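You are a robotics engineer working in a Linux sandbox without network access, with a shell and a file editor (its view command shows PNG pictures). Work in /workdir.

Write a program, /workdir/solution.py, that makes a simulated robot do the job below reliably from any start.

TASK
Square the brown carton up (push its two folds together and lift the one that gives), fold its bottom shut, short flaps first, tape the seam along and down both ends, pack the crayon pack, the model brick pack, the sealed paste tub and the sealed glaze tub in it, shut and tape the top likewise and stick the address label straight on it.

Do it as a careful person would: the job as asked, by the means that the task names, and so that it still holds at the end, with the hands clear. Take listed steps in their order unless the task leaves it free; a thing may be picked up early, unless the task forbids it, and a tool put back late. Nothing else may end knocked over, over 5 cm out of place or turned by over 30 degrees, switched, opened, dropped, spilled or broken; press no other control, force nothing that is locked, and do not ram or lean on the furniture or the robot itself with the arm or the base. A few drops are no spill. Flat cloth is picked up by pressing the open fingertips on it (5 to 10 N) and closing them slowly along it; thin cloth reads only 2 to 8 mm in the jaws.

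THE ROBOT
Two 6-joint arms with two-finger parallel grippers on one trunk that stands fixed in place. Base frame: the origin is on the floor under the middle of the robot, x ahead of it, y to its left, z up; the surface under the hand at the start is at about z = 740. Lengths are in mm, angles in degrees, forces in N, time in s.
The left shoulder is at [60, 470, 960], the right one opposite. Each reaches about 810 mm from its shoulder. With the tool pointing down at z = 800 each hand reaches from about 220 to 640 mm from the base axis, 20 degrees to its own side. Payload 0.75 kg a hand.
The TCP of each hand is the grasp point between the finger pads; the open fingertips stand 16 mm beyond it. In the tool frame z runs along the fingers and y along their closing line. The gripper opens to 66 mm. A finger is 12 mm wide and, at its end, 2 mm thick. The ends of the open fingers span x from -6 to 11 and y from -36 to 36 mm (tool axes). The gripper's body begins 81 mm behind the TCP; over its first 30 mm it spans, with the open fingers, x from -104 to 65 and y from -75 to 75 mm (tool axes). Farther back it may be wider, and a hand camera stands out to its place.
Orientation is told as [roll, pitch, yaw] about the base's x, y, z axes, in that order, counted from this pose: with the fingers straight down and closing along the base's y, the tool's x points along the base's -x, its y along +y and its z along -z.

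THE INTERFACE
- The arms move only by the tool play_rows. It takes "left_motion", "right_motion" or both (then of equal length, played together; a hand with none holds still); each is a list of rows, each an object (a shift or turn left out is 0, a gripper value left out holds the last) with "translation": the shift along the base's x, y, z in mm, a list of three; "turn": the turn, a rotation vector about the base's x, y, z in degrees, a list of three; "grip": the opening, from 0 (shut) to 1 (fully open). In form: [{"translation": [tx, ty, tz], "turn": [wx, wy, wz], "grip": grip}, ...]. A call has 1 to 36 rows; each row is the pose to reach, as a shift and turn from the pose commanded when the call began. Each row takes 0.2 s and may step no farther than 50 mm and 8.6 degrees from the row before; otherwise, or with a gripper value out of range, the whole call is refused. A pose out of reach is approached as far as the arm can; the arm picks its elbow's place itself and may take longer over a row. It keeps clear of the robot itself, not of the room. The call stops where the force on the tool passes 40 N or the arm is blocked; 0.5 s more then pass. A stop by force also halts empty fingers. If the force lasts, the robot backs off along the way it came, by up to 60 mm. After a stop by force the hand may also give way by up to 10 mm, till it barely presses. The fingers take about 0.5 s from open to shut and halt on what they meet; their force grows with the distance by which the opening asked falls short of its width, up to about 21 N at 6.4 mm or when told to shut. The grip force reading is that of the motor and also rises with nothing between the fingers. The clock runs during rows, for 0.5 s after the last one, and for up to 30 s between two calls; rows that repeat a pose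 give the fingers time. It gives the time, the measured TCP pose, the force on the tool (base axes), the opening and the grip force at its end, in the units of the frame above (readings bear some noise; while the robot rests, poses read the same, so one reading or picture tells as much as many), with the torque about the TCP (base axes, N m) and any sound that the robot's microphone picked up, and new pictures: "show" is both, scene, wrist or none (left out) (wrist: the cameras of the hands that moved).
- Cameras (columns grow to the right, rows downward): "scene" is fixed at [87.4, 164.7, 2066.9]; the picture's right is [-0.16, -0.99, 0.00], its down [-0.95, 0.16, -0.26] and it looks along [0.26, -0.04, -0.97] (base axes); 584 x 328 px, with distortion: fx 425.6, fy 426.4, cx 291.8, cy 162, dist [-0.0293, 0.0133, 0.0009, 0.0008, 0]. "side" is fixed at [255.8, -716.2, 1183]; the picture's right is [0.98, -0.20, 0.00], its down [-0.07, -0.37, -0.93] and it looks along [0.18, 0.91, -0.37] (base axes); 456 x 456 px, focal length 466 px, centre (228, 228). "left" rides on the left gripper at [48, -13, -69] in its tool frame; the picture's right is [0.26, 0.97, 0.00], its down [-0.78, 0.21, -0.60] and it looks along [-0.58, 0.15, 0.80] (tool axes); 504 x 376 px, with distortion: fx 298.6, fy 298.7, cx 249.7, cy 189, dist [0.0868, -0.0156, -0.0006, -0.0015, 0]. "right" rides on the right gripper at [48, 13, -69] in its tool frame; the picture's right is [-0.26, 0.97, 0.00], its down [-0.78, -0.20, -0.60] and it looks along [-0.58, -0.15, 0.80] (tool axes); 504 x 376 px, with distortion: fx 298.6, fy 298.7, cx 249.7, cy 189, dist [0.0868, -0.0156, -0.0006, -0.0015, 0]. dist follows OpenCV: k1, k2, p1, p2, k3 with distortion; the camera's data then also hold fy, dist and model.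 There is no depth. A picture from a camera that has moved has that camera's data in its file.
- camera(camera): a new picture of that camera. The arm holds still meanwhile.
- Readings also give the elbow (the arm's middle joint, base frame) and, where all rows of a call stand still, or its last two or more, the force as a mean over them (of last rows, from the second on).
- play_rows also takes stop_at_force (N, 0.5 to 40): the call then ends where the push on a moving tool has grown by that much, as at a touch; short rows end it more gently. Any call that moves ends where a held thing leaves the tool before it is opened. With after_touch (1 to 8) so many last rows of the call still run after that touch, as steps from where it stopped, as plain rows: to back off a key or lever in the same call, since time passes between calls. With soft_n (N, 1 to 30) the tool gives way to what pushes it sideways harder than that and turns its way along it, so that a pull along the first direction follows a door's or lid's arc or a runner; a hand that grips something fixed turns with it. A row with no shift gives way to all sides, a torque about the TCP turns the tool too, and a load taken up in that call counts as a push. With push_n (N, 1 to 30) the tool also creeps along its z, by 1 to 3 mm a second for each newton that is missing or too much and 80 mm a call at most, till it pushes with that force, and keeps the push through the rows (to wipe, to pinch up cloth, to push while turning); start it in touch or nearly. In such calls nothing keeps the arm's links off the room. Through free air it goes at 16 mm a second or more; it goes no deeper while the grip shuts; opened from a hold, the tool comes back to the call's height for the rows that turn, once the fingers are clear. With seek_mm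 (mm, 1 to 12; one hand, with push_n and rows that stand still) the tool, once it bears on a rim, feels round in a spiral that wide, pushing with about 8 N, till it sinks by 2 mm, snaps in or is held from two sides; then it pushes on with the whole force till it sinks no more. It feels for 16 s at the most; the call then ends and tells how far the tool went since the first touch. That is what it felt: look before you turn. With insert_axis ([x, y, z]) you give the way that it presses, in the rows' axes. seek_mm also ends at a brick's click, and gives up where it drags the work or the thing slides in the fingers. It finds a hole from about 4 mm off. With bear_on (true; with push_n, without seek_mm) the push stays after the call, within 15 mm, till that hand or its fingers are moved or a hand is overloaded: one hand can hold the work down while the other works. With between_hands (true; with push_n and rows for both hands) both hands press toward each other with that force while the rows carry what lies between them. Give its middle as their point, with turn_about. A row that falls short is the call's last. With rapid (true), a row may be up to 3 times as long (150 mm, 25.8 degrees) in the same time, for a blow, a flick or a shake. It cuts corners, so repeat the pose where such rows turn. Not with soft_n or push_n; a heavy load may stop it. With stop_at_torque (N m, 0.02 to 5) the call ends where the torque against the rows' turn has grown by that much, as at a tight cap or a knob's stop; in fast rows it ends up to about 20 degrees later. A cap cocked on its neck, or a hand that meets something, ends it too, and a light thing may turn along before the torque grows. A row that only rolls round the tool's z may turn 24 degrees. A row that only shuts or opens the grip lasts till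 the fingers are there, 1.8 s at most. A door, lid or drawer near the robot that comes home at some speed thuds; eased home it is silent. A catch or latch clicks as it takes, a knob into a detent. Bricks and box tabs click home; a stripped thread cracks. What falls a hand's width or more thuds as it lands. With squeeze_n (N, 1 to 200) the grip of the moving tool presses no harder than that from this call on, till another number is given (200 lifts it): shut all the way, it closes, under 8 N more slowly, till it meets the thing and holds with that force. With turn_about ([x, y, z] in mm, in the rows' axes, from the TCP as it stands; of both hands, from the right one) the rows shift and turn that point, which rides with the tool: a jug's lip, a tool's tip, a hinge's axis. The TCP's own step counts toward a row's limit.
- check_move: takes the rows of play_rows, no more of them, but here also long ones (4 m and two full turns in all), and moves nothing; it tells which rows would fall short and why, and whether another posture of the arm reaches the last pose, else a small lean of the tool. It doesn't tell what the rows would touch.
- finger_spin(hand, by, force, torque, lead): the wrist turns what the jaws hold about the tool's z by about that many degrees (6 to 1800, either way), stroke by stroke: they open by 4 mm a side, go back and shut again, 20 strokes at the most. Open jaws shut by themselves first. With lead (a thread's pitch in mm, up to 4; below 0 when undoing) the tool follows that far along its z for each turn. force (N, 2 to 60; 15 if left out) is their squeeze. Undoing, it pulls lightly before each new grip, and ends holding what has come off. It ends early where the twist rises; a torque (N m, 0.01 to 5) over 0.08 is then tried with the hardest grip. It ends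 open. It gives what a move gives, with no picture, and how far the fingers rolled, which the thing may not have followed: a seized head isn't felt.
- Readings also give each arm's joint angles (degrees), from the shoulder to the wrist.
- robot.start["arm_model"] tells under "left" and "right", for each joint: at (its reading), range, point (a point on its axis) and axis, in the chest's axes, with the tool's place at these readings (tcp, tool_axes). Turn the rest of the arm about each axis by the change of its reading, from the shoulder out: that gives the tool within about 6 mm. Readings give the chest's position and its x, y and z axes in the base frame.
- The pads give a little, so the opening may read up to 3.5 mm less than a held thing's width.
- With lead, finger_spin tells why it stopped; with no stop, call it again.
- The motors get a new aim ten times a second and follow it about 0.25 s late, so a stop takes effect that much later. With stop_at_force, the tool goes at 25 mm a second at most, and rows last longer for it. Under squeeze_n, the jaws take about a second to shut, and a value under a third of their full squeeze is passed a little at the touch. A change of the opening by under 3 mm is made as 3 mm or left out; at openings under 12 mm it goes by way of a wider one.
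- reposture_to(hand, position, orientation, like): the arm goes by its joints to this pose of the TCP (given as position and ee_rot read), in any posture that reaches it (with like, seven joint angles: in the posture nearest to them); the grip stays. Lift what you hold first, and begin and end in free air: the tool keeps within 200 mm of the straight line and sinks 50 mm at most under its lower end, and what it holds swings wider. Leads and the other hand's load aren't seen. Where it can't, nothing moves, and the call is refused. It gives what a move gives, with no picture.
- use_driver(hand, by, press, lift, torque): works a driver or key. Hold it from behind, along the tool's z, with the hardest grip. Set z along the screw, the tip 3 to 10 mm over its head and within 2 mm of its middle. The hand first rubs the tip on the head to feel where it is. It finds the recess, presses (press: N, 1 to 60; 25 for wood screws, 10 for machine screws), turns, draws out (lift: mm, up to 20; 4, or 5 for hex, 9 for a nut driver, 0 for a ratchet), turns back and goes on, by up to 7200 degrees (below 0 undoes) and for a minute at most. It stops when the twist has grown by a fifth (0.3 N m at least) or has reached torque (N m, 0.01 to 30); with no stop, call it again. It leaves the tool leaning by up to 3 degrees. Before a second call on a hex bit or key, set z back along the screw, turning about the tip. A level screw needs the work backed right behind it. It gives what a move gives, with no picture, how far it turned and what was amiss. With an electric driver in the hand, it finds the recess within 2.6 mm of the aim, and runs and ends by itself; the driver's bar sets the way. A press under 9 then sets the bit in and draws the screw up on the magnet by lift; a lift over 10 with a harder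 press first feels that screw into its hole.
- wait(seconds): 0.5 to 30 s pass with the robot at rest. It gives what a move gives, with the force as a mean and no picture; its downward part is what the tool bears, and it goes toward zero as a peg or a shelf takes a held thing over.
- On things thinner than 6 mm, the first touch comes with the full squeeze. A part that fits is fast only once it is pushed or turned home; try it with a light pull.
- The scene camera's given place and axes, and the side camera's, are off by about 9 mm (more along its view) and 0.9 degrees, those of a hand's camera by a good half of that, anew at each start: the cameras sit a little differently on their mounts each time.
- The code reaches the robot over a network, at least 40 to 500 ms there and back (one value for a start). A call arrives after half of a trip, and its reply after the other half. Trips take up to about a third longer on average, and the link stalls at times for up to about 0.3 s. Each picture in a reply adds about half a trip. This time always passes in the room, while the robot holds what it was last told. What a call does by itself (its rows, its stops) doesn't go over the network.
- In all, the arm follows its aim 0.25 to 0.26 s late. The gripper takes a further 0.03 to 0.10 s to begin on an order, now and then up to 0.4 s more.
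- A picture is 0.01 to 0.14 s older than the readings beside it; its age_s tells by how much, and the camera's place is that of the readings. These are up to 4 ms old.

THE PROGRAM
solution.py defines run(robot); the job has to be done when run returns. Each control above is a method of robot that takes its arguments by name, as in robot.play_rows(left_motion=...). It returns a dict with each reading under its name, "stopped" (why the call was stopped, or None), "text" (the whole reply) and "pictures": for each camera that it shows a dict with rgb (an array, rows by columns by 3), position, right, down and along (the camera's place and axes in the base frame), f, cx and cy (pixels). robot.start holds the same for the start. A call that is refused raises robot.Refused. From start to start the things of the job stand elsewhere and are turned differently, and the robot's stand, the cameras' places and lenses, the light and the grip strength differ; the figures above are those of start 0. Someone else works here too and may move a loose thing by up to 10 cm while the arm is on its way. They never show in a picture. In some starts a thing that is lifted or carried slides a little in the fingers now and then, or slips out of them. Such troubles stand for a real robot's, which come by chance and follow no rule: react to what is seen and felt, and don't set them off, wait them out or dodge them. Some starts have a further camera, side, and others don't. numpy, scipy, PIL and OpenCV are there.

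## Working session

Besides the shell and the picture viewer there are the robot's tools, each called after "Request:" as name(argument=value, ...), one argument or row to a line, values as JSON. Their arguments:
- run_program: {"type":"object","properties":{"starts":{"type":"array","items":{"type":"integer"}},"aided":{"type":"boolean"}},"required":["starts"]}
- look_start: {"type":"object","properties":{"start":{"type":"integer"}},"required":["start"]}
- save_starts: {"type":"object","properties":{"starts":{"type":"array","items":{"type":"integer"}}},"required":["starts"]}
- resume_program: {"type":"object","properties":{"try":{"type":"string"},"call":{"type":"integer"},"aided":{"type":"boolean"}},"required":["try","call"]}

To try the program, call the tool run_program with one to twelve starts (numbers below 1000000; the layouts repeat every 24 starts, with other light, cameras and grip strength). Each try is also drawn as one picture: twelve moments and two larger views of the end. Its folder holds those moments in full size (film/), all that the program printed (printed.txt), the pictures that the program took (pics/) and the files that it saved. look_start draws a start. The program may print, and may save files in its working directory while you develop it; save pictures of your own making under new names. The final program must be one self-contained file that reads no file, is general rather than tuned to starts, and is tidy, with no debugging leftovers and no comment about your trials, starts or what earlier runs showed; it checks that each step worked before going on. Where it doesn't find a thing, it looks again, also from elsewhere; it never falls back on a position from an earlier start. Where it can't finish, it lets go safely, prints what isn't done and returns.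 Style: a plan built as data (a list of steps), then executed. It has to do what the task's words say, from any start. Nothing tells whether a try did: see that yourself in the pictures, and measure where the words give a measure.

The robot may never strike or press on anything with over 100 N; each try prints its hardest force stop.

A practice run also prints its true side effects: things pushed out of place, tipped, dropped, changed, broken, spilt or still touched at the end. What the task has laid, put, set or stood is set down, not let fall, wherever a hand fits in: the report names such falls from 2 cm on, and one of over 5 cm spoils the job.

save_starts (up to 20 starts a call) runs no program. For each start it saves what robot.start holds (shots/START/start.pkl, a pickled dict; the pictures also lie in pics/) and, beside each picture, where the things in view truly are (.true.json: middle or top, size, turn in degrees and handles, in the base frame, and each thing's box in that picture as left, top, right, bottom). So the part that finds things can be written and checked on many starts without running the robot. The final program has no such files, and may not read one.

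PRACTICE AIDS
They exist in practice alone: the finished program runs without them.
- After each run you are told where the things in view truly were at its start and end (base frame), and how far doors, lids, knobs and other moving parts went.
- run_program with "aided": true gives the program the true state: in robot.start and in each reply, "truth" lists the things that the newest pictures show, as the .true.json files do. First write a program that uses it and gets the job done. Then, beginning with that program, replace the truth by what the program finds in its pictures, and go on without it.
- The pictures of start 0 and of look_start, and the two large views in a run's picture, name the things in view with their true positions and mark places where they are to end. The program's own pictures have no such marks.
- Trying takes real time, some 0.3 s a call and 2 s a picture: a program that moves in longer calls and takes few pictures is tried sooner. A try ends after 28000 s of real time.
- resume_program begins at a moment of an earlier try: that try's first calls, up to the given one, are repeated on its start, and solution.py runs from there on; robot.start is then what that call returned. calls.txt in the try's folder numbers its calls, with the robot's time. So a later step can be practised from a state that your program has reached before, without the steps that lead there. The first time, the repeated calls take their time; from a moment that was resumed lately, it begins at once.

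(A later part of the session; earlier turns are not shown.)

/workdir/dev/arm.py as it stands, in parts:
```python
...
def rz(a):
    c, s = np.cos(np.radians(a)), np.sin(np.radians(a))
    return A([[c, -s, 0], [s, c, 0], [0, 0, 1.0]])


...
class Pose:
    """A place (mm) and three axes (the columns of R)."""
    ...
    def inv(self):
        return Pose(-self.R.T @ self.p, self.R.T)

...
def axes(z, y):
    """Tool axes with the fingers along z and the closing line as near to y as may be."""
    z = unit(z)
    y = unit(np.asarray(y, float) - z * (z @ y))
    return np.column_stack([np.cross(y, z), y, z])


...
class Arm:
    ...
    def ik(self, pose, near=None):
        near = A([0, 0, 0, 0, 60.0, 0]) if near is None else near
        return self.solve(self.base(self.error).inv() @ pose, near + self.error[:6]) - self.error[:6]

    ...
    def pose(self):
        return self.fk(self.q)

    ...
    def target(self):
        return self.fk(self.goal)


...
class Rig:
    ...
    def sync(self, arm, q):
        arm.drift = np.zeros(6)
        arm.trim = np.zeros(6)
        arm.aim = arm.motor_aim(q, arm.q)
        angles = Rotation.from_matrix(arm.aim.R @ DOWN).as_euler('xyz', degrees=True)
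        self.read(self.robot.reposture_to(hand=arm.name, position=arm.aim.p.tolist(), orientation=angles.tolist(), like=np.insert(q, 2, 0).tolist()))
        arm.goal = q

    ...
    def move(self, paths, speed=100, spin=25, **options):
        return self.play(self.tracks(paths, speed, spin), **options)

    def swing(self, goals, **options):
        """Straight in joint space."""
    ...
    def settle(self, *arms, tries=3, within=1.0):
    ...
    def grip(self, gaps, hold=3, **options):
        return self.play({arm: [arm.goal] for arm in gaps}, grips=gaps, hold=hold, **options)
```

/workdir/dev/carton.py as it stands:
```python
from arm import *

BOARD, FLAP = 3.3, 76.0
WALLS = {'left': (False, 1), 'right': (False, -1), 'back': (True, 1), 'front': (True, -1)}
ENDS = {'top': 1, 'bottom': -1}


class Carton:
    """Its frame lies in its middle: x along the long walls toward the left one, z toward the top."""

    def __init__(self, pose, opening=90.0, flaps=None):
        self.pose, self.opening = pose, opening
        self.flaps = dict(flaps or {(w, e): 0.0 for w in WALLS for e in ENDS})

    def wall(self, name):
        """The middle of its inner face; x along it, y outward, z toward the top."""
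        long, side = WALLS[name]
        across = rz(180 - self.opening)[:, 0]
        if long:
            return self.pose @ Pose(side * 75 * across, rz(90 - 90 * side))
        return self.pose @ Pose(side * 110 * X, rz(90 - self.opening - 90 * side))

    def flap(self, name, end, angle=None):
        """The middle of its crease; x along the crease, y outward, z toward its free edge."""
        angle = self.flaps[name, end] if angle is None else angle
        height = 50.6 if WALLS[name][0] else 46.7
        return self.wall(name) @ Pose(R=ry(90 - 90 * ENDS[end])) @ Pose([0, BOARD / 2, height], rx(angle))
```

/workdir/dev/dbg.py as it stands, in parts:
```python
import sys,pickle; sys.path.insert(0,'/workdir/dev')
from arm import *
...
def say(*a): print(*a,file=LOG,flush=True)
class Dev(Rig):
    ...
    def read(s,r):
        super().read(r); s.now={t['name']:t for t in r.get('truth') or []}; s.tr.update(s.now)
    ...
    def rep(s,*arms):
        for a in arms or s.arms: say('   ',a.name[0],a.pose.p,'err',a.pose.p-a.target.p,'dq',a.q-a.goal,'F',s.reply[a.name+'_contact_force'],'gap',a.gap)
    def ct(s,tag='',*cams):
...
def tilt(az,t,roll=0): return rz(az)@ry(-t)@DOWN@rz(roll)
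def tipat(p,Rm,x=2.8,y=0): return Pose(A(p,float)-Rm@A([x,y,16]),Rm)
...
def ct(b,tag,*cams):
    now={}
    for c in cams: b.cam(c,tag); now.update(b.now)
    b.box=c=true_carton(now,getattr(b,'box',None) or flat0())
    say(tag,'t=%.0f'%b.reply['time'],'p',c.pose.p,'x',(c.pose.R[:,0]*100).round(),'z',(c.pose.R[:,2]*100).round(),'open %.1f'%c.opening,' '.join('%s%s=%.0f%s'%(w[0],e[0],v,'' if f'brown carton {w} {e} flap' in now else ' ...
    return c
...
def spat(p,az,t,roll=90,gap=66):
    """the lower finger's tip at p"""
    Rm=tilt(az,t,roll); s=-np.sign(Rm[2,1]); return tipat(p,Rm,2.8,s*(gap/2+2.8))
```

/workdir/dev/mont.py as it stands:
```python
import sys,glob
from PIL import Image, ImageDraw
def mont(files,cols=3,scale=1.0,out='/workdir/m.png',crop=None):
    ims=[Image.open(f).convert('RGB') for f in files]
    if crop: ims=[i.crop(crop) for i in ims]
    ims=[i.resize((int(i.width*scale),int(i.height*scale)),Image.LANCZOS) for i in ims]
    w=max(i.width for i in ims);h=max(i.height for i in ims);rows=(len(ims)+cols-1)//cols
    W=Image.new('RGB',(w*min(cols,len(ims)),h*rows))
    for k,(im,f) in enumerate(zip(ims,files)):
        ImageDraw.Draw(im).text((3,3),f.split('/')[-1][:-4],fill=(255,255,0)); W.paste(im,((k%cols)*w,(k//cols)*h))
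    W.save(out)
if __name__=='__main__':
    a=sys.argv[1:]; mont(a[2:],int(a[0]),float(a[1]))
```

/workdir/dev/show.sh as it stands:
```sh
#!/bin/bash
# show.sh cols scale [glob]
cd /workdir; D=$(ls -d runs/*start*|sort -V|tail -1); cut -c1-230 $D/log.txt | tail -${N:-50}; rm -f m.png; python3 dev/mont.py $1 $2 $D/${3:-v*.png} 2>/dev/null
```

```bash
cd /workdir; dev/show.sh 5 0.6 'v[01][1-9]*.png'
```

```text
drag t=8 p [443.8 -77.5 746.3] x [ -6. 100.   0.] z [100.   6.  -0.] open 2.0 lt=0 lb=0? rt=-0 rb=-0 bt=0 bb=0 ft=0 fb=0 rms 0.3
    l [297.9 -39.5 760.1] err [-0.1 -2.7  2. ] dq [ 0.1  0.1 -0.6  0.3  0.2 -0.3] F [-3.1, 9.3, 4.7] gap 0.0
    r [ 366.1 -260.7  775.9] err [ 1.  -0.2 -0.7] dq [-0.1  0.2 -0.3 -0.6 -0.1  0.5] F [-4.6, -0.6, 5.0] gap 66.0
down t=15 p [443.9 -77.5 746.3] x [ -6. 100.   0.] z [100.   6.   0.] open 2.0 lt=0? lb=0 rt=-0 rb=-0 bt=0 bb=0 ft=0? fb=0 rms 0.3
    l [308.1 -39.1 755.1] err [ 0.1 -2.8  6. ] dq [ 0.1 -0.5 -0.1 -0.1  0.1 -0.1] F [-3.7, 6.4, 7.7] gap 0.0
    r [ 366.8 -260.6  776.1] err [ 1.7 -0.1 -0.5] dq [-0.1  0.2 -0.3 -0.3 -0.1  0.3] F [-2.7, -1.4, 4.2] gap 66.0
pin t=18 p [445.3 -78.9 746.2] x [ -6. 100.   0.] z [100.   6.  -0.] open 2.0 lt=0? lb=0 rt=-0 rb=-0 bt=0? bb=0 ft=0? fb=-0 rms 0.3
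    l [309.3 -39.  755.2] err [ 1.3 -2.7  6.1] dq [-0.  -0.5 -0.2 -0.1  0.  -0.2] F [-2.9, 7.9, 6.7] gap 0.0
    r [ 368.5 -252.6  774.1] err [  4.6 -12.1  -1.8] dq [-1.9  0.   0.4 -0.1 -0.2 -0.3] F [-10.2, -14.5, 14.5] gap 66.0
in t=20 p [446.6 -77.6 746.2] x [ -6. 100.   0.] z [100.   6.  -0.] open 2.0 lt=0? lb=0 rt=-0 rb=-0 bt=0? bb=0 ft=0? fb=-0 rms 0.3
    l [310.8 -38.5 755.2] err [ 2.7 -2.2  6.1] dq [-0.2 -0.5 -0.2 -0.1  0.1 -0.2] F [-2.8, 8.4, 7.9] gap 0.0
    r [ 371.4 -250.3  784.1] err [  7.6 -11.9  -1.2] dq [-1.9  0.   0.1  0.5 -0.5 -1.4] F [5.0, -6.3, -9.8] gap 66.0
th6 t=22 p [448.3 -75.1 751. ] x [ -7. 100.   0.] z [100.   7.  -0.] open 5.6 lt=0? lb=0 rt=-0 rb=1 bt=0? bb=-0 ft=0? fb=-0 rms 0.2
    l [311.  -38.4 755.2] err [ 2.9 -2.1  6.1] dq [-0.2 -0.5 -0.2 -0.1  0.  -0.2] F [-3.5, 8.2, 8.2] gap 0.0
    r [ 371.1 -248.6  797. ] err [  7.4 -11.6  -2.3] dq [-1.8  0.3  0.1  1.1 -0.4 -2.4] F [6.0, -5.7, -9.1] gap 66.0
th12 t=23 p [448.3 -73.9 757.1] x [ -7. 100.   0.] z [100.   7.  -0.] open 10.5 lt=0? lb=0 rt=-0 rb=1 bt=0? bb=-0 ft=0? fb=-0 rms 0.2
    l [311.1 -38.4 755.2] err [ 3.  -2.1  6.1] dq [-0.2 -0.5 -0.2 -0.1  0.  -0.2] F [-3.1, 7.1, 7.8] gap 0.0
    r [ 370.6 -244.   815.1] err [  7.2 -11.2  -2.6] dq [-1.7  0.2 -0.  -0.3 -0.7 -0.7] F [1.4, -6.7, -6.9] gap 66.0
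th20 t=25 p [448.2 -71.9 766.1] x [ -7. 100.   0.] z [100.   7.  -0.] open 17.5 lt=0? lb=0 rt=-0 rb=2 bt=0? bb=-1 ft=0? fb=-0 rms 0.3
    l [311.2 -38.4 755.2] err [ 3.1 -2.1  6.1] dq [-0.2 -0.5 -0.2 -0.1  0.  -0.2] F [-2.4, 7.5, 7.9] gap 0.0
    r [ 369.  -231.7  838.5] err [ 6.  -7.6 -1. ] dq [-1.2  0.1 -0.1 -0.6 -0.6 -0.1] F [2.6, -2.9, -6.1] gap 66.0
th30 t=27 p [447.7 -66.5 779. ] x [ -7. 100.   0.] z [100.   7.  -0.] open 28.0 lt=0? lb=0 rt=-0 rb=3 bt=0? bb=-1 ft=0? fb=-0 rms 0.2
rel t=30 p [447.6 -76.4 750. ] x [ -6. 100.   0.] z [100.   6.  -0.] open 4.8 lt=0? lb=0 rt=-0 rb=1 bt=0? bb=-1 ft=0? fb=-0 rms 0.2
wait t=36 p [447.8 -76.8 750. ] x [ -6. 100.   0.] z [100.   6.  -0.] open 4.8 lt=0? lb=0 rt=-0 rb=1 bt=0? bb=-1 ft=0? fb=-0 rms 0.3
```

View /workdir/m.png

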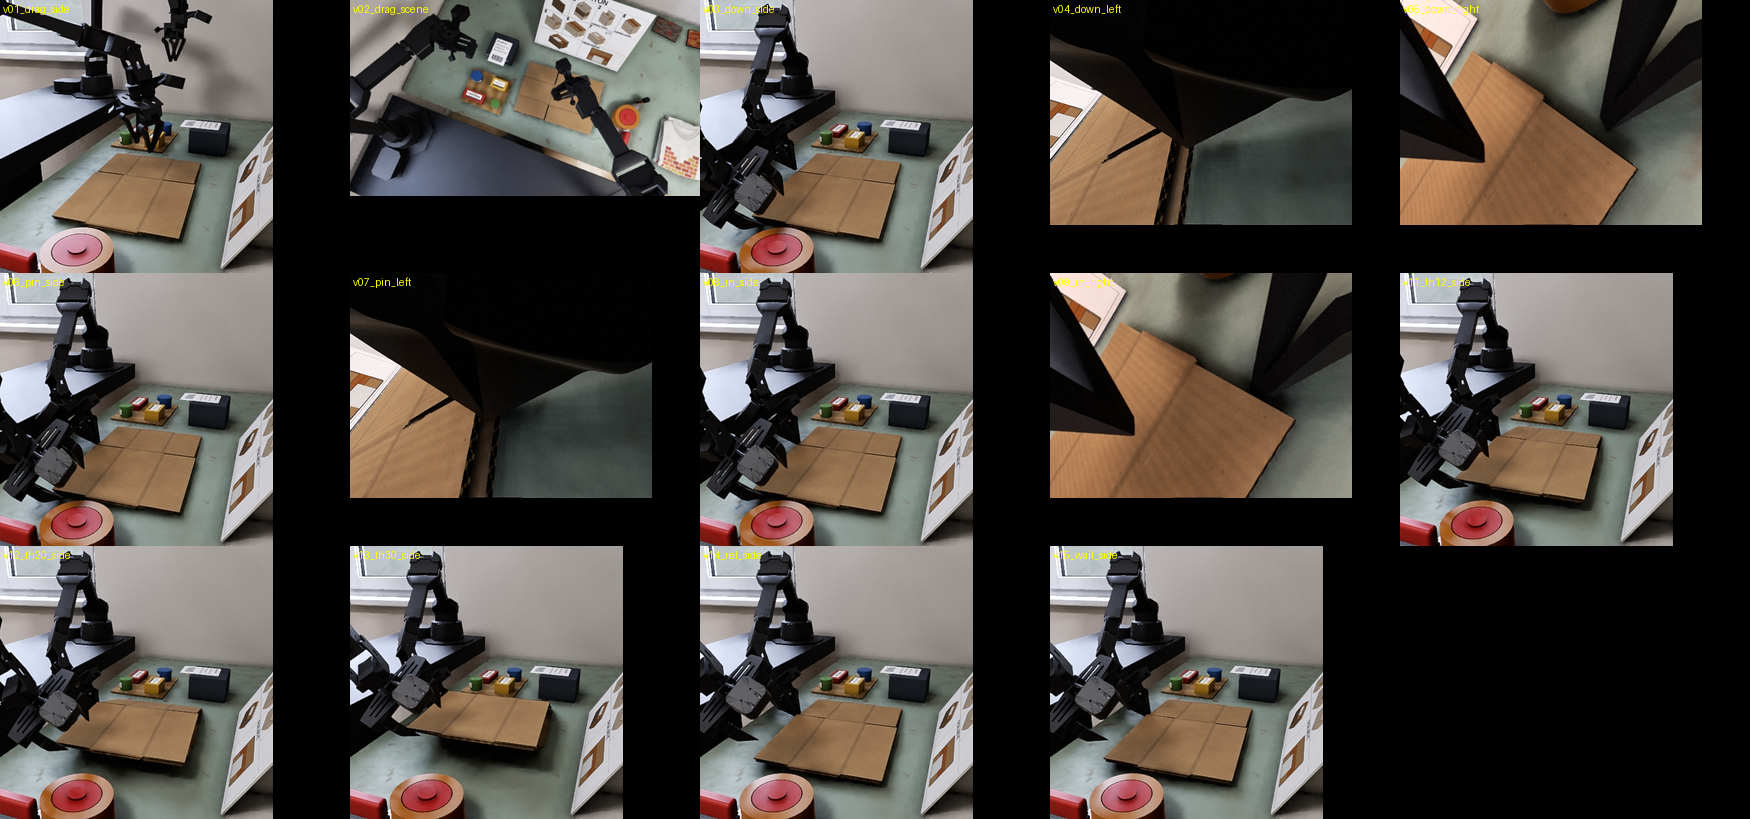

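```bash
cd /workdir
cat > solution.py <<'E'
import sys; sys.path.insert(0,'/workdir/dev')
from dbg import *
def run(robot):
    b=Dev(robot); L,R=b.arms
    RD=tilt(45,10)
    b.sync(R,R.ik(tipat([395,-85,800],RD,7.7))); b.move({R:tipat([395,-85,746],RD,7.7)},speed=40)
    b.move({R:tipat([455,-85,746],RD,7.7)},speed=40); b.move({R:R.target+[0,0,100]}); c=b.ct('drag','side','scene')
    pin=c.flap('front','bottom')([0,0,76]); u=c.pose.R[:,2]; v=c.pose.R[:,0]; pin=pin-v*25; pin[2]=0
    B=c.wall('front').p-v*110-u*100
    PL=lambda s,z:spat(pin+u*s+Z*z,-10,40,90,0)
    def PR(th,s,under=3.3,du=0):
        d=-v*np.cos(np.radians(th))+Z*np.sin(np.radians(th)); n=-v*np.sin(np.radians(th))-Z*np.cos(np.radians(th))
        return spat(B+d*(146.6-s)+n*under+u*du,65,40,90)
    b.sync(L,L.ik(PL(-8,830))); b.sync(R,R.ik(PR(2,-10)+[0,0,80]))
    b.move({L:PL(-8,760),R:PR(2,-10)+[0,0,15]},grips={L:0}); b.move({L:PL(-8,744),R:PR(2,-10,7.5)},speed=25)
    b.move({L:PL(2,744)},speed=15); b.move({L:PL(2,735)},speed=15)
    b.move({R:PR(2,10,7.5)},speed=15)
    b.move({R:[PR(th,12,7.5) for th in(6,12,20,30)]},speed=25); b.ct('30','side')
    b.move({R:[PR(th,15,6) for th in(40,50,60,70,80,90)]},speed=40); b.rep(); b.ct('90','side')
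    b.move({R:[PR(th,15,6) for th in(80,70,60,50,45)]},speed=40); b.rep(); b.ct('back45','side')
    for top in(105,120,135):
        c=b.box; lo=int(c.opening)-5
        b.move({R:[PR(th,25,4,70) for th in list(range(lo-5,top,10))+[top]]},speed=40); b.rep(); b.ct('to%d'%top,'side')
        b.move({R:[PR(th,25,4,70) for th in range(top,top-65,-10)]},speed=40); b.ct('rel','side')
        b.read(robot.wait(seconds=5)); b.ct('wait','side')
E
```

```text
(no output)
```

Request:
run_program(
  starts=[22],
  aided=true,
)

```text
start 22: the program ran to its end; ended at 83 s after 37 calls; force stops 0; side effects: carton right is still touched; carton front bottom is still touched; picture: runs/021_start22/film.png
truly, at the start (base frame, mm): crayon pack middle [305.0, 290.0, 758.0], turned -90.0 degrees; brown carton inside top [350.0, -10.0, 818.0], turned -90.0 degrees; model brick pack middle [395.0, 200.0, 765.0], turned -90.0 degrees; sealed paste tub middle [395.0, 310.0, 768.0], turned -90.0 degrees; sealed glaze tub middle [305.0, 182.0, 767.0], turned -90.0 degrees; address label middle [529.0, 245.0, 815.0], turned -90.0 degrees; label feeder middle [555.0, 245.0, 777.0], turned -90.0 degrees; brown carton left bottom flap middle [310.0, 25.0, 748.0], turned to 0.0 degrees (shut 90.0, open 0.0); brown carton front bottom flap middle [306.0, -10.0, 742.0], turned to 0.0 degrees (shut 90.0, open 0.0); brown carton left wall middle [395.0, 25.0, 748.0], turned to 2.0 degrees (shut 90.0, open 0.0); order parts board middle [350.0, 250.0, 744.0], turned -90.0 degrees; brown carton back wall middle [395.0, -160.0, 751.0], turned to 178.0 degrees (shut 90.0, open 0.0); brown carton back bottom flap middle [306.0, -160.0, 751.0], turned to 0.0 degrees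 (shut 90.0, open 0.0); brown carton left top flap middle [480.0, 25.0, 748.0], turned to 0.0 degrees (shut 90.0, open 0.0); brown carton front top flap middle [484.0, -10.0, 742.0], turned to 0.0 degrees (shut 90.0, open 0.0); brown carton right bottom flap middle [310.0, -195.0, 744.0], turned to -0.0 degrees (shut 90.0, open 0.0)
truly, at the end (base frame, mm): crayon pack middle [305.0, 290.0, 758.0], turned -90.0 degrees; model brick pack middle [395.0, 200.0, 765.0], turned -90.0 degrees; sealed paste tub middle [395.0, 310.0, 768.0], turned -90.0 degrees; sealed glaze tub middle [305.0, 182.0, 767.0], turned -90.0 degrees; address label middle [529.0, 245.0, 815.0], turned -90.0 degrees; brown carton front bottom flap middle [355.0, -1.0, 742.0], turned to -0.0 degrees (shut 90.0, open 0.0); brown carton right wall middle [454.0, -127.0, 815.0], turned to 73.3 degrees (shut 90.0, open 0.0); brown carton right bottom flap middle [369.0, -133.0, 815.0], turned to 1.2 degrees (shut 90.0, open 0.0); brown carton back wall middle [447.0, -37.0, 889.0], turned to 106.7 degrees (shut 90.0, open 0.0); brown carton back bottom flap middle [359.0, -44.0, 890.0], turned to -1.2 degrees (shut 90.0, open 0.0); brown carton right top flap middle [538.0, -121.0, 815.0], turned to -0.0 degrees (shut 90.0, open 0.0); brown carton left bottom flap middle [353.0, 89.0, 816.0], turned to 0.3 degrees (shut 90.0, open 0.0); brown carton back top flap middle [536.0, -31.0, 889.0], turned to -0.3 degrees (shut 90.0, open 0.0); brown carton left wall middle [437.0, 96.0, 816.0], turned to 73.3 degrees (shut 90.0, open 0.0); brown carton front top flap middle [533.0, 12.0, 742.0], turned to 0.2 degrees (shut 90.0, open 0.0); brown carton left top flap middle [522.0, 101.0, 816.0], turned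 to 1.3 degrees (shut 90.0, open 0.0)
truly, parts that move: brown carton left bottom flap turns from 90 (shut) to 0 (open) degrees: 0 at the start, 0 to 0.3 on the way, 0.3 at the end; brown carton front bottom flap turns from 90 (shut) to 0 (open) degrees: 0 at the start, -0.2 to 0.1 on the way, -0 at the end; brown carton left wall turns from 90 (shut) to 0 (open) degrees: 2 at the start, 2 to 130.9 on the way, 73.3 at the end; brown carton back wall turns from 90 (shut) to 0 (open) degrees: 178 at the start, 49.1 to 178 on the way, 106.7 at the end; brown carton back bottom flap turns from 90 (shut) to 0 (open) degrees: 0 at the start, -1.2 to 0 on the way, -1.2 at the end; brown carton left top flap turns from 90 (shut) to 0 (open) degrees: 0 at the start, 0 to 1.3 on the way, 1.3 at the end; brown carton front top flap turns from 90 (shut) to 0 (open) degrees: 0 at the start, 0 to 0.2 on the way, 0.2 at the end; brown carton right bottom flap turns from 90 (shut) to 0 (open) degrees: -0 at the start, -0.1 to 7.3 on the way, 1.2 at the end
```

```bash
cd /workdir; dev/show.sh 6 0.55 'v*side.png'
```

```text
drag t=8 p [443.5 -78.2 746.3] x [ -7. 100.   0.] z [100.   7.  -0.] open 2.0 lt=0 lb=0? rt=-0 rb=-0 bt=0 bb=0 ft=0 fb=0 rms 0.3
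30 t=24 p [446.6 -67.7 778.5] x [ -7. 100.   0.] z [100.   7.  -0.] open 27.6 lt=0? lb=0 rt=-0 rb=3 bt=0 bb=-1 ft=0? fb=-0 rms 0.3
    l [309.1 -40.9 755.2] err [ 1.8 -2.9  6.1] dq [-0.  -0.5 -0.2 -0.4 -0.   0.4] F [-1.4, 4.6, 5.0] gap 0.0
    r [ 359.8 -114.4  908.2] err [ 3.5 -2.9 -2.2] dq [-0.4  0.2  0.1 -0.7 -0.5  0.3] F [-4.8, -6.9, 3.3] gap 66.0
90 t=28 p [443.6  -4.6 818. ] x [ -6. 100.  -0.] z [100.   6.  -0.] open 82.9 lt=0? lb=0 rt=-0 rb=7 bt=0 bb=-1 ft=0? fb=-0 rms 0.2
    l [309.2 -41.1 755. ] err [ 1.9 -3.   6. ] dq [-0.1 -0.5 -0.2 -0.3 -0.1  0.3] F [-2.4, 4.1, 6.9] gap 0.0
    r [ 361.4 -202.   865.3] err [-1.1  0.6 -2.2] dq [ 0.1  0.4  0.   0.4  0.2 -0.6] F [-0.3, 1.0, 3.1] gap 66.0
back45 t=32 p [445.9 -41.7 802.5] x [ -6. 100.   0.] z [100.   6.  -0.] open 51.7 lt=0? lb=0 rt=-0 rb=1 bt=0 bb=-1 ft=0? fb=-0 rms 0.3
    l [310.5 -40.5 755.2] err [ 3.1 -2.5  6.1] dq [-0.2 -0.5 -0.2 -0.5 -0.1  0.4] F [-1.7, 3.3, 6.0] gap 0.0
    r [427.5 -77.  897.7] err [ 3.7 -3.7  0.3] dq [-0.5 -0.  -0.1 -0.9  0.1  0.6] F [-6.4, -7.0, 1.8] gap 66.0
to105 t=38 p [442.6  20.1 817.4] x [ -7. 100.   0.] z [100.   7.  -0.] open 100.8 lt=0? lb=0 rt=-0 rb=1 bt=0 bb=-1 ft=0 fb=-0 rms 0.3
rel t=43 p [447.  -40.4 802.5] x [ -7. 100.   0.] z [100.   7.  -0.] open 51.8 lt=0? lb=0 rt=-0 rb=1 bt=0 bb=-1 ft=0? fb=-0 rms 0.3
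wait t=49 p [447.1 -40.4 802.5] x [ -7. 100.   0.] z [100.   7.  -0.] open 51.8 lt=0? lb=0 rt=-0 rb=1 bt=0 bb=-1 ft=0? fb=-0 rms 0.2
    l [310.6 -40.7 755.2] err [ 3.2 -2.7  6.1] dq [-0.2 -0.5 -0.2 -0.5 -0.2  0.3] F [-1.4, 1.9, 6.4] gap 0.0
    r [425.4 -47.4 886.4] err [ 3.5 -3.8  0.1] dq [-0.5 -0.1  0.2  0.3 -0.2 -0.5] F [-6.2, -8.4, 1.6] gap 66.0
to120 t=55 p [441.5  38.4 811. ] x [ -7. 100.  -0.] z [100.   7.  -0.] open 115.8 lt=0? lb=0 rt=-0 rb=1 bt=0 bb=-1 ft=0 fb=-0 rms 0.2
rel t=60 p [446.7 -32.9 808. ] x [ -7. 100.  -0.] z [100.   7.  -0.] open 58.8 lt=0? lb=0 rt=-0 rb=1 bt=0 bb=-1 ft=0 fb=-0 rms 0.3
wait t=65 p [446.8 -33.1 808. ] x [ -7. 100.  -0.] z [100.   7.  -0.] open 58.8 lt=0? lb=0 rt=-0 rb=1 bt=0 bb=-1 ft=0 fb=-0 rms 0.3
    l [310.7 -40.9 755.2] err [ 3.3 -2.9  6.1] dq [-0.2 -0.4 -0.2 -0.5 -0.2  0.3] F [-0.4, 1.8, 6.1] gap 0.0
    r [423.4 -20.3 870.2] err [ 3.2 -2.4  2.5] dq [-0.4 -0.3  0.  -0.1 -0.   0.1] F [-6.4, -8.4, 3.2] gap 66.0
to135 t=72 p [440.3  54.6 800.4] x [ -7. 100.   0.] z [100.   7.  -0.] open 130.9 lt=0? lb=0? rt=-0 rb=1 bt=-0 bb=-1 ft=0 fb=-0 rms 0.3
rel t=77 p [445.6 -15.5 815.4] x [ -7. 100.  -0.] z [100.   7.  -0.] open 73.4 lt=0? lb=0 rt=-0 rb=1 bt=-0 bb=-1 ft=0 fb=-0 rms 0.2
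wait t=83 p [445.6 -15.9 815.5] x [ -7. 100.  -0.] z [100.   7.  -0.] open 73.3 lt=0? lb=0 rt=-0 rb=1 bt=-0 bb=-1 ft=0 fb=-0 rms 0.2
```

View /workdir/m.png

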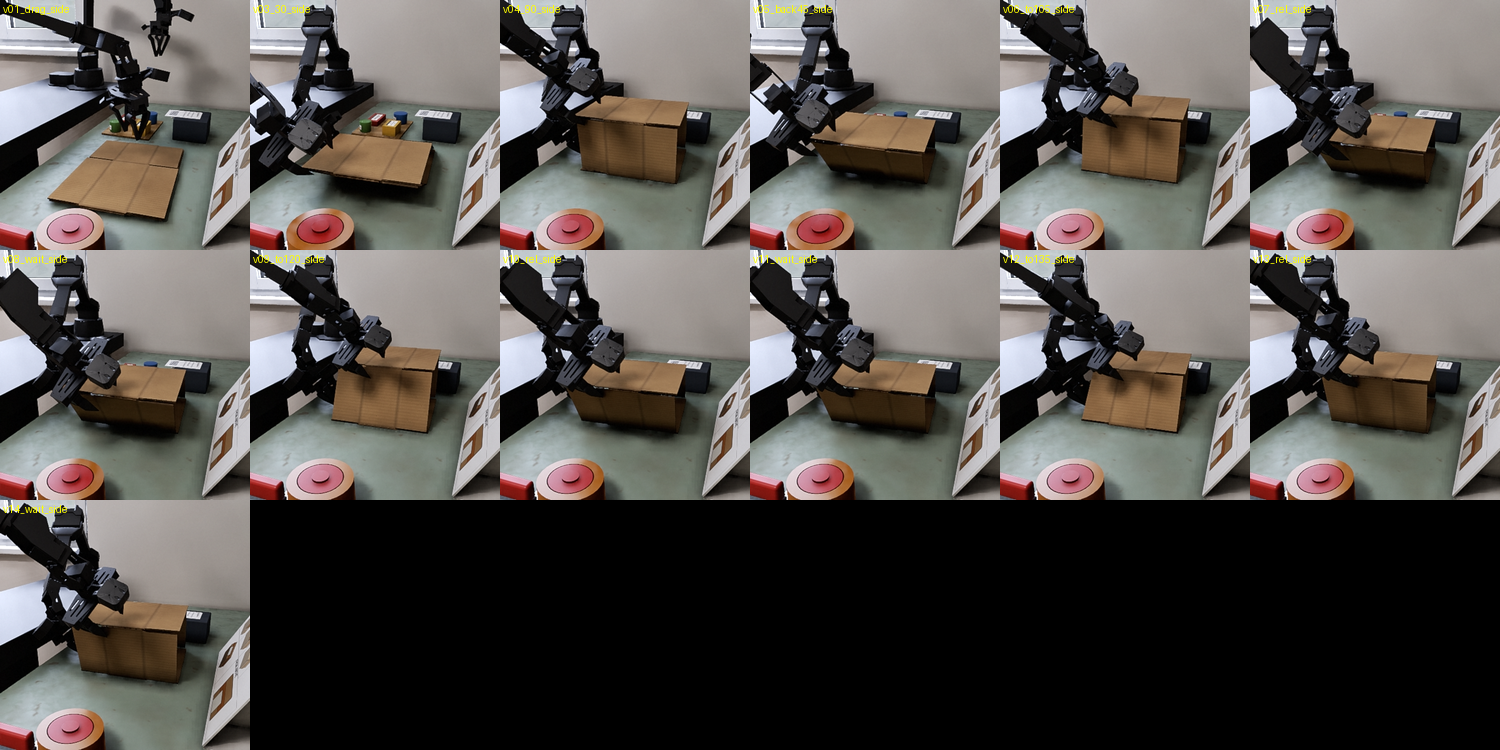

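```bash
cd /workdir
cat >> dev/dbg.py <<'E'
def open_up(b,top=90):
    L,R=b.arms
    RD=tilt(45,10)
    b.sync(R,R.ik(tipat([395,-85,800],RD,7.7))); b.move({R:tipat([395,-85,746],RD,7.7)},speed=40)
    b.move({R:tipat([465,-85,746],RD,7.7)},speed=40); b.move({R:R.target+[0,0,100]}); c=b.ct('drag','side','scene')
    pin=c.flap('front','bottom')([0,0,76]); u=c.pose.R[:,2]; v=c.pose.R[:,0]; pin=pin-v*25; pin[2]=0
    B=c.wall('front').p-v*110-u*100
    PL=lambda s,z:spat(pin+u*s+Z*z,-10,40,90,0)
    def PR(th,s,under=3.3,du=0):
        d=-v*np.cos(np.radians(th))+Z*np.sin(np.radians(th)); n=-v*np.sin(np.radians(th))-Z*np.cos(np.radians(th))
        return spat(B+d*(146.6-s)+n*under+u*du,65,40,90)
    b.sync(L,L.ik(PL(-8,830))); b.sync(R,R.ik(PR(2,-10)+[0,0,80]))
    b.move({L:PL(-8,760),R:PR(2,-10)+[0,0,15]},grips={L:0}); b.move({L:PL(-8,744),R:PR(2,-10,7.5)},speed=25)
    b.move({L:PL(2,744)},speed=15); b.move({L:PL(2,735)},speed=15)
    b.move({R:PR(2,10,7.5)},speed=15)
    b.move({R:[PR(th,12,7.5) for th in(6,12,20,30)]},speed=25)
    b.move({R:[PR(th,15,6) for th in range(40,top+1,10)]},speed=60); b.ct('open','side')
    b.move({R:[PR(th,15,6) for th in range(top-10,39,-10)]+[PR(40,-20,20)]},speed=100)
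    b.move({L:[PL(-5,755),PL(-20,900)]},grips={L:66}); return b.ct('rest','side','scene')
E
cat > solution.py <<'E'
import sys; sys.path.insert(0,'/workdir/dev')
from dbg import *
def run(robot):
    b=Dev(robot); L,R=b.arms
    c=open_up(b); b.sync(L,L.ik(tipat([330,250,1000],tilt(-45,20))))
    F=c.flap('back','bottom'); u=c.pose.R[:,2]; v=c.pose.R[:,0]
    d=u*np.cos(np.radians(45))+v*np.sin(np.radians(45))
    g=tipat(F([0,0,76])+u*28+v*5,axes(d,Z)); q=R.ik(g+(-d*60)); say(q,g.R[:,0],R.ik(g,q))
    b.move({R:R.target+[-20,-20,40]}); b.sync(R,q); b.move({R:g},speed=60); b.settle(R); b.grip({R:0},hold=5); c=b.ct('pinch','side'); b.rep(R)
    H=c.pose.inv()@R.target
    up=Pose([440,-40,740+126.6],np.column_stack([Y,X,-Z]))
    b.move({R:R.target+[0,0,60]},speed=80,hold=2); b.ct('lift','side')
    q=R.ik((up+[0,0,50])@H,R.goal); say(q)
    b.swing({R:q},hold=3); c=b.ct('air','side','scene')
    b.move({R:(up+[0,0,-3])@H},speed=30); b.ct('down','side'); b.grip({R:66}); b.move({R:R.target+(-R.target.R[:,2]*70)}); b.ct('free','side','scene')
E
```

```text
(no output)
```

Request:
run_program(
  starts=[22],
  aided=true,
)

```text
start 22: the program crashed; ended at 36 s after 23 calls; force stops 0; side effects: none; picture: runs/022_start22/film.png
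truly, at the start (base frame, mm): crayon pack middle [305.0, 290.0, 758.0], turned -90.0 degrees; brown carton inside top [350.0, -10.0, 818.0], turned -90.0 degrees; model brick pack middle [395.0, 200.0, 765.0], turned -90.0 degrees; sealed paste tub middle [395.0, 310.0, 768.0], turned -90.0 degrees; sealed glaze tub middle [305.0, 182.0, 767.0], turned -90.0 degrees; address label middle [529.0, 245.0, 815.0], turned -90.0 degrees; label feeder middle [555.0, 245.0, 777.0], turned -90.0 degrees; brown carton left bottom flap middle [310.0, 25.0, 748.0], turned to 0.0 degrees (shut 90.0, open 0.0); brown carton front bottom flap middle [306.0, -10.0, 742.0], turned to 0.0 degrees (shut 90.0, open 0.0); brown carton left wall middle [395.0, 25.0, 748.0], turned to 2.0 degrees (shut 90.0, open 0.0); order parts board middle [350.0, 250.0, 744.0], turned -90.0 degrees; brown carton back wall middle [395.0, -160.0, 751.0], turned to 178.0 degrees (shut 90.0, open 0.0); brown carton back bottom flap middle [306.0, -160.0, 751.0], turned to 0.0 degrees (shut 90.0, open 0.0); brown carton left top flap middle [480.0, 25.0, 748.0], turned to 0.0 degrees (shut 90.0, open 0.0); brown carton front top flap middle [484.0, -10.0, 742.0], turned to 0.0 degrees (shut 90.0, open 0.0); brown carton right bottom flap middle [310.0, -195.0, 744.0], turned to -0.0 degrees (shut 90.0, open 0.0)
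truly, at the end (base frame, mm): crayon pack middle [305.0, 290.0, 758.0], turned -90.0 degrees; brown carton inside top [430.0, 8.0, 818.0], turned -89.0 degrees; model brick pack middle [395.0, 200.0, 765.0], turned -90.0 degrees; sealed paste tub middle [395.0, 310.0, 768.0], turned -90.0 degrees; sealed glaze tub middle [305.0, 182.0, 767.0], turned -90.0 degrees; address label middle [529.0, 245.0, 815.0], turned -90.0 degrees; brown carton right bottom flap middle [394.0, -170.0, 777.0], turned to 1.0 degrees (shut 90.0, open 0.0); brown carton back bottom flap middle [389.0, -126.0, 815.0], turned to -1.3 degrees (shut 90.0, open 0.0); brown carton right wall middle [478.0, -169.0, 776.0], turned to 27.3 degrees (shut 90.0, open 0.0); red tape gun middle [421.0, -395.0, 769.0], turned 0.0 degrees; brown carton back wall middle [478.0, -125.0, 814.0], turned to 152.7 degrees (shut 90.0, open 0.0); brown carton right top flap middle [563.0, -167.0, 777.0], turned to 0.8 degrees (shut 90.0, open 0.0); brown carton back top flap middle [566.0, -123.0, 814.0], turned to 0.0 degrees (shut 90.0, open 0.0); order parts board middle [350.0, 250.0, 744.0], turned -90.0 degrees; brown carton left bottom flap middle [389.0, 51.0, 780.0], turned to 0.4 degrees (shut 90.0, open 0.0); brown carton front bottom flap middle [386.0, 7.0, 742.0], turned to 0.2 degrees (shut 90.0, open 0.0)
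truly, parts that move: brown carton left bottom flap turns from 90 (shut) to 0 (open) degrees: 0 at the start, 0 to 0.4 on the way, 0.4 at the end; brown carton front bottom flap turns from 90 (shut) to 0 (open) degrees: 0 at the start, -0.3 to 0.2 on the way, 0.2 at the end; brown carton left wall turns from 90 (shut) to 0 (open) degrees: 2 at the start, 2 to 82 on the way, 27.3 at the end; brown carton back wall turns from 90 (shut) to 0 (open) degrees: 178 at the start, 98 to 178 on the way, 152.7 at the end; brown carton back bottom flap turns from 90 (shut) to 0 (open) degrees: 0 at the start, -1.3 to 0 on the way, -1.3 at the end; brown carton left top flap turns from 90 (shut) to 0 (open) degrees: 0 at the start, 0 to 0 on the way, 0 at the end; brown carton front top flap turns from 90 (shut) to 0 (open) degrees: 0 at the start, 0 to 0.1 on the way, 0.1 at the end; brown carton right bottom flap turns from 90 (shut) to 0 (open) degrees: -0 at the start, -0 to 7.5 on the way, 1 at the end
Traceback (most recent call last):
  File "solution.py", line 9, in run
    b.move({R:R.target+[-20,-20,40]}); b.sync(R,q); b.move({R:g},speed=60); b.settle(R); b.grip({R:0},hold=5); c=b.ct('pinch','side'); b.rep(R)
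                                       ~~~~~~^^^^^
  File "/workdir/dev/arm.py", line 192, in sync
    self.read(self.robot.reposture_to(hand=arm.name, position=arm.aim.p.tolist(), orientation=angles.tolist(), like=np.insert(q, 2, 0).tolist()))
              ~~~~~~~~~~~~~~~~~~~~~~~^^^^^^^^^^^^^^^^^^^^^^^^^^^^^^^^^^^^^^^^^^^^^^^^^^^^^^^^^^^^^^^^^^^^^^^^^^^^^^^^^^^^^^^^^^^^^^^^^^^^^^^^^^^
Refused: it found no way there; nothing moved
```

```bash
cd /workdir; dev/show.sh 4 0.6 'v*side.png'
```

```text
drag t=8 p [452.4 -79.  746.3] x [ -9. 100.   0.] z [100.   9.  -0.] open 2.0 lt=0 lb=0? rt=-0 rb=-0 bt=0 bb=0 ft=0 fb=0 rms 0.3
open t=27 p [451.6  -8.9 818. ] x [ -8. 100.  -0.] z [100.   8.  -0.] open 82.0 lt=0? lb=0 rt=-0 rb=8 bt=0 bb=-1 ft=0? fb=-0 rms 0.2
rest t=32 p [476.1 -58.1 778. ] x [ -2. 100.   0.] z [100.   2.  -0.] open 27.3 lt=0? lb=0 rt=1 rb=1 bt=0 bb=-1 ft=0? fb=0 rms 0.2
[  47.2   50.1  144.6    5.7 -105.5   93.5] [-0.7  0.7 -0. ] [ 46.8  47.9 134.1   5.2 -92.8  93.1]
```

View /workdir/m.png

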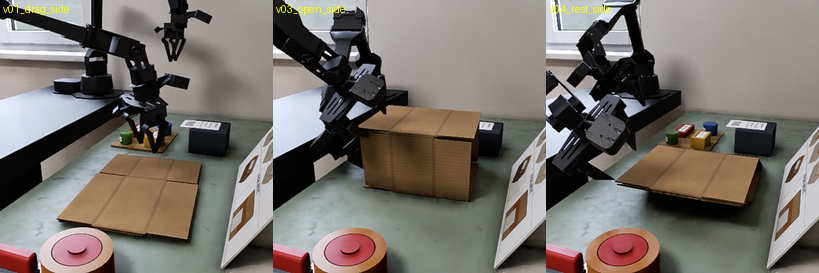

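```bash
cd /workdir
python3 - <<'E'
s=open('dev/dbg.py').read()
s=s[:s.index('def open_up')]+'''def crack(b,dx=70):
    L,R=b.arms
    RD=tilt(45,10)
    b.sync(R,R.ik(tipat([395,-85,800],RD,7.7))); b.move({R:tipat([395,-85,746],RD,7.7)},speed=40)
    b.move({R:tipat([395+dx,-92,746],RD,7.7)},speed=40); b.move({R:R.target+[0,0,100]}); c=b.ct('drag','side','scene')
    pin=c.flap('front','bottom')([0,0,76]); u=c.pose.R[:,2]; v=c.pose.R[:,0]; pin=pin-v*25; pin[2]=0
    B=c.wall('front').p-v*110-u*100
    PL=lambda s,z:spat(pin+u*s+Z*z,-10,52,90,0)
    def PR(th,s,under=3.3,du=0):
        d=-v*np.cos(np.radians(th))+Z*np.sin(np.radians(th)); n=-v*np.sin(np.radians(th))-Z*np.cos(np.radians(th))
        return spat(B+d*(146.6-s)+n*under+u*du,65,40,90)
    b.sync(L,L.ik(PL(-8,830))); b.sync(R,R.ik(PR(2,-10)+[0,0,80]))
    b.move({L:PL(-8,760),R:PR(2,-10)+[0,0,15]},grips={L:0}); b.move({L:PL(-8,744),R:PR(2,-10,7.5)},speed=25)
    b.move({L:PL(2,744)},speed=15); b.move({L:PL(2,735)},speed=15)
    b.move({R:PR(2,10,7.5)},speed=15)
    b.move({R:[PR(th,12,7.5) for th in(6,12,20,30)]},speed=25); b.ct('cracked','side')
    return PL,PR
'''
open('dev/dbg.py','w').write(s)
E
cat > solution.py <<'E'
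import sys; sys.path.insert(0,'/workdir/dev')
from dbg import *
def run(robot):
    b=Dev(robot); L,R=b.arms
    PL,PR=crack(b); lo=30
    for top,hold in((90,0),(90,20),(135,0),(135,20)):
        b.move({R:[PR(th,20,5,60 if top>90 else 0) for th in list(range(lo,top,10))+[top]]},speed=60)
        if hold: b.read(robot.wait(seconds=hold))
        b.ct('to%d_%d'%(top,hold),'side')
        th=top
        while th>25 and b.box.opening<th+8:
            b.move({R:[PR(th-k,20,5,60 if top>90 else 0) for k in(7,14)]},speed=60); th-=14; b.ct('back%d'%th,'side')
        lo=th
    c=b.box; c=Carton(c.wall('front')@Pose([0,-75,0],rz(180)),88); say(c.pose.p,c.pose.R)
    def PF(a,r=62,out=6): return tipat(c.flap('right','bottom',a)([0,out,r]),tilt(50,62))
    b.move({R:[R.target+[0,-30,0],PF(0,62,70)]},grips={R:0},speed=80); b.ct('pre','side')
    for a in(0,20,40,60,80,95,75,55,35,15):
        b.move({R:PF(a)},speed=50); b.ct('flap%d'%a,'side'); b.rep(R)
E
```

```text
(no output)
```

Request:
run_program(
  starts=[22],
  aided=true,
)

```text
start 22: the program crashed; ended at 126 s after 77 calls; force stops 0; side effects: none; picture: runs/023_start22/film.png
truly, at the start (base frame, mm): crayon pack middle [305.0, 290.0, 758.0], turned -90.0 degrees; brown carton inside top [350.0, -10.0, 818.0], turned -90.0 degrees; model brick pack middle [395.0, 200.0, 765.0], turned -90.0 degrees; sealed paste tub middle [395.0, 310.0, 768.0], turned -90.0 degrees; sealed glaze tub middle [305.0, 182.0, 767.0], turned -90.0 degrees; address label middle [529.0, 245.0, 815.0], turned -90.0 degrees; label feeder middle [555.0, 245.0, 777.0], turned -90.0 degrees; brown carton left bottom flap middle [310.0, 25.0, 748.0], turned to 0.0 degrees (shut 90.0, open 0.0); brown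 carton front bottom flap middle [306.0, -10.0, 742.0], turned to 0.0 degrees (shut 90.0, open 0.0); brown carton left wall middle [395.0, 25.0, 748.0], turned to 2.0 degrees (shut 90.0, open 0.0); order parts board middle [350.0, 250.0, 744.0], turned -90.0 degrees; brown carton back wall middle [395.0, -160.0, 751.0], turned to 178.0 degrees (shut 90.0, open 0.0); brown carton back bottom flap middle [306.0, -160.0, 751.0], turned to 0.0 degrees (shut 90.0, open 0.0); brown carton left top flap middle [480.0, 25.0, 748.0], turned to 0.0 degrees (shut 90.0, open 0.0); brown carton front top flap middle [484.0, -10.0, 742.0], turned to 0.0 degrees (shut 90.0, open 0.0); brown carton right bottom flap middle [310.0, -195.0, 744.0], turned to -0.0 degrees (shut 90.0, open 0.0)
truly, at the end (base frame, mm): crayon pack middle [305.0, 290.0, 758.0], turned -90.0 degrees; brown carton inside top [412.0, -3.0, 818.0], turned -90.0 degrees; model brick pack middle [395.0, 200.0, 765.0], turned -90.0 degrees; sealed paste tub middle [395.0, 310.0, 768.0], turned -90.0 degrees; sealed glaze tub middle [305.0, 182.0, 767.0], turned -90.0 degrees; address label middle [529.0, 245.0, 815.0], turned -90.0 degrees; brown carton front bottom flap middle [367.0, -2.0, 742.0], turned to 0.0 degrees (shut 90.0, open 0.0); brown carton right wall middle [455.0, -188.0, 744.0], turned to 2.0 degrees (shut 90.0, open 0.0); brown carton back wall middle [455.0, -153.0, 751.0], turned to 178.0 degrees (shut 90.0, open 0.0); brown carton right bottom flap middle [370.0, -188.0, 744.0], turned to 0.0 degrees (shut 90.0, open 0.0); brown carton back bottom flap middle [366.0, -152.0, 751.0], turned to 0.0 degrees (shut 90.0, open 0.0); brown carton left bottom flap middle [372.0, 33.0, 748.0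], turned to 0.0 degrees (shut 90.0, open 0.0); brown carton right top flap middle [540.0, -189.0, 744.0], turned to -0.0 degrees (shut 90.0, open 0.0); brown carton back top flap middle [544.0, -154.0, 751.0], turned to 0.0 degrees (shut 90.0, open 0.0); red tape gun middle [421.0, -395.0, 769.0], turned 0.0 degrees; brown carton left wall middle [456.0, 32.0, 748.0], turned to 2.0 degrees (shut 90.0, open 0.0)
truly, parts that move: brown carton left bottom flap turns from 90 (shut) to 0 (open) degrees: 0 at the start, 0 to 0 on the way, 0 at the end; brown carton front bottom flap turns from 90 (shut) to 0 (open) degrees: 0 at the start, 0 to 0.1 on the way, 0 at the end; brown carton left wall turns from 90 (shut) to 0 (open) degrees: 2 at the start, 2 to 2 on the way, 2 at the end; brown carton back wall turns from 90 (shut) to 0 (open) degrees: 178 at the start, 178 to 178 on the way, 178 at the end; brown carton back bottom flap turns from 90 (shut) to 0 (open) degrees: 0 at the start, 0 to 0 on the way, 0 at the end; brown carton left top flap turns from 90 (shut) to 0 (open) degrees: 0 at the start, 0 to 0 on the way, 0 at the end; brown carton front top flap turns from 90 (shut) to 0 (open) degrees: 0 at the start, 0 to 0.1 on the way, 0.1 at the end; brown carton right bottom flap turns from 90 (shut) to 0 (open) degrees: -0 at the start, -0 to -0 on the way, 0 at the end
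Traceback (most recent call last):
  File "solution.py", line 16, in run
    b.move({R:[R.target+[0,-30,0],PF(0,62,70)]},grips={R:0},speed=80); b.ct('pre','side')
    ~~~~~~^^^^^^^^^^^^^^^^^^^^^^^^^^^^^^^^^^^^^^^^^^^^^^^^^^^^^^^^^^^
  File "/workdir/dev/arm.py", line 248, in move
    return self.play(self.tracks(paths, speed, spin), **options)
                     ~~~~~~~~~~~^^^^^^^^^^^^^^^^^^^^
  File "/workdir/dev/arm.py", line 243, in tracks
    raise Unreachable(f'{arm.name} {q.round()}')
arm.Unreachable: right [  39.   22.  149.  173.   53. -175.]
```

```bash
cd /workdir; N=70 dev/show.sh 6 0.55 'v*flap*side.png' | sed 's/ x \[.*\] open/ open/; s/[a-z]t=[-0-9?]* //g'
```

```text
drag t=8 p [453.2 -84.1 746.3] open 2.0 lb=0? rb=-0 bb=0 fb=0 rms 0.3
cracked t=23 p [455.7 -78.1 746.3] open 2.0 lb=0 rb=0 bb=0 fb=0 rms 0.3
to90_0 t=27 p [455.7 -78.1 746.3] open 2.0 lb=0 rb=0 bb=0 fb=0 rms 0.3
back76 t=28 p [455.7 -78.1 746.3] open 2.0 lb=0 rb=0 bb=0 fb=0 rms 0.3
back62 t=30 p [455.7 -78.1 746.3] open 2.0 lb=0 rb=0 bb=0 fb=0 rms 0.3
back48 t=32 p [455.7 -78.1 746.3] open 2.0 lb=0 rb=0 bb=0 fb=0 rms 0.3
back34 t=33 p [455.7 -78.1 746.3] open 2.0 lb=0 rb=0 bb=0 fb=0 rms 0.3
back20 t=35 p [455.7 -78.1 746.3] open 2.0 lb=0 rb=0 bb=0 fb=0 rms 0.3
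to90_20 t=59 p [455.7 -78.1 746.3] open 2.0 lb=0 rb=0 bb=0 fb=0 rms 0.3
back76 t=60 p [455.7 -78.1 746.3] open 2.0 lb=0 rb=0 bb=0 fb=0 rms 0.3
back62 t=62 p [455.7 -78.1 746.3] open 2.0 lb=0 rb=0 bb=0 fb=0 rms 0.3
back48 t=64 p [455.7 -78.1 746.3] open 2.0 lb=0 rb=0 bb=0 fb=0 rms 0.3
back34 t=65 p [455.7 -78.1 746.3] open 2.0 lb=0 rb=0 bb=0 fb=0 rms 0.3
back20 t=67 p [455.7 -78.1 746.3] open 2.0 lb=0 rb=0 bb=0 fb=0 rms 0.3
to135_0 t=74 p [455.6 -78.1 746.3] open 2.0 lb=0 rb=0 bb=0 fb=0 rms 0.3
back121 t=75 p [455.6 -78.1 746.3] open 2.0 lb=0 rb=0 bb=0 fb=0 rms 0.3
back107 t=77 p [455.6 -78.1 746.3] open 2.0 lb=0 rb=0 bb=0 fb=0 rms 0.3
back93 t=78 p [455.7 -78.1 746.3] open 2.0 lb=0 rb=0 bb=0 fb=0 rms 0.3
back79 t=80 p [455.7 -78.1 746.3] open 2.0 lb=0 rb=0 bb=0 fb=0 rms 0.3
back65 t=82 p [455.7 -78.1 746.3] open 2.0 lb=0 rb=0 bb=0 fb=0 rms 0.3
back51 t=83 p [455.7 -78.1 746.3] open 2.0 lb=0 rb=0 bb=0 fb=0 rms 0.3
back37 t=85 p [455.7 -78.1 746.3] open 2.0 lb=0 rb=0 bb=0 fb=0 rms 0.3
back23 t=86 p [455.7 -78.1 746.3] open 2.0 lb=0 rb=0 bb=0 fb=0 rms 0.3
to135_20 t=112 p [455.6 -78.1 746.3] open 2.0 lb=0 rb=0 bb=0 fb=0 rms 0.3
back121 t=114 p [455.6 -78.1 746.3] open 2.0 lb=0 rb=0 bb=0 fb=0 rms 0.3
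back107 t=116 p [455.6 -78.1 746.3] open 2.0 lb=0 rb=0 bb=0 fb=0 rms 0.3
back93 t=117 p [455.7 -78.1 746.3] open 2.0 lb=0 rb=0 bb=0 fb=0 rms 0.3
back79 t=119 p [455.7 -78.1 746.3] open 2.0 lb=0 rb=0 bb=0 fb=0 rms 0.3
back65 t=120 p [455.7 -78.1 746.3] open 2.0 lb=0 rb=0 bb=0 fb=0 rms 0.3
back51 t=122 p [455.7 -78.1 746.3] open 2.0 lb=0 rb=0 bb=0 fb=0 rms 0.3
back37 t=124 p [455.7 -78.1 746.3] open 2.0 lb=0 rb=0 bb=0 fb=0 rms 0.3
back23 t=125 p [455.7 -78.1 746.3] open 2.0 lb=0 rb=0 bb=0 fb=0 rms 0.3
[456.2  -3.3 818.8] [[ 0. -0.  1.]
 [ 1. -0. -0.]
 [ 0.  1.  0.]]
```

View /workdir/m.png

```text
The path /workdir/m.png does not exist. Please provide a valid path.
```

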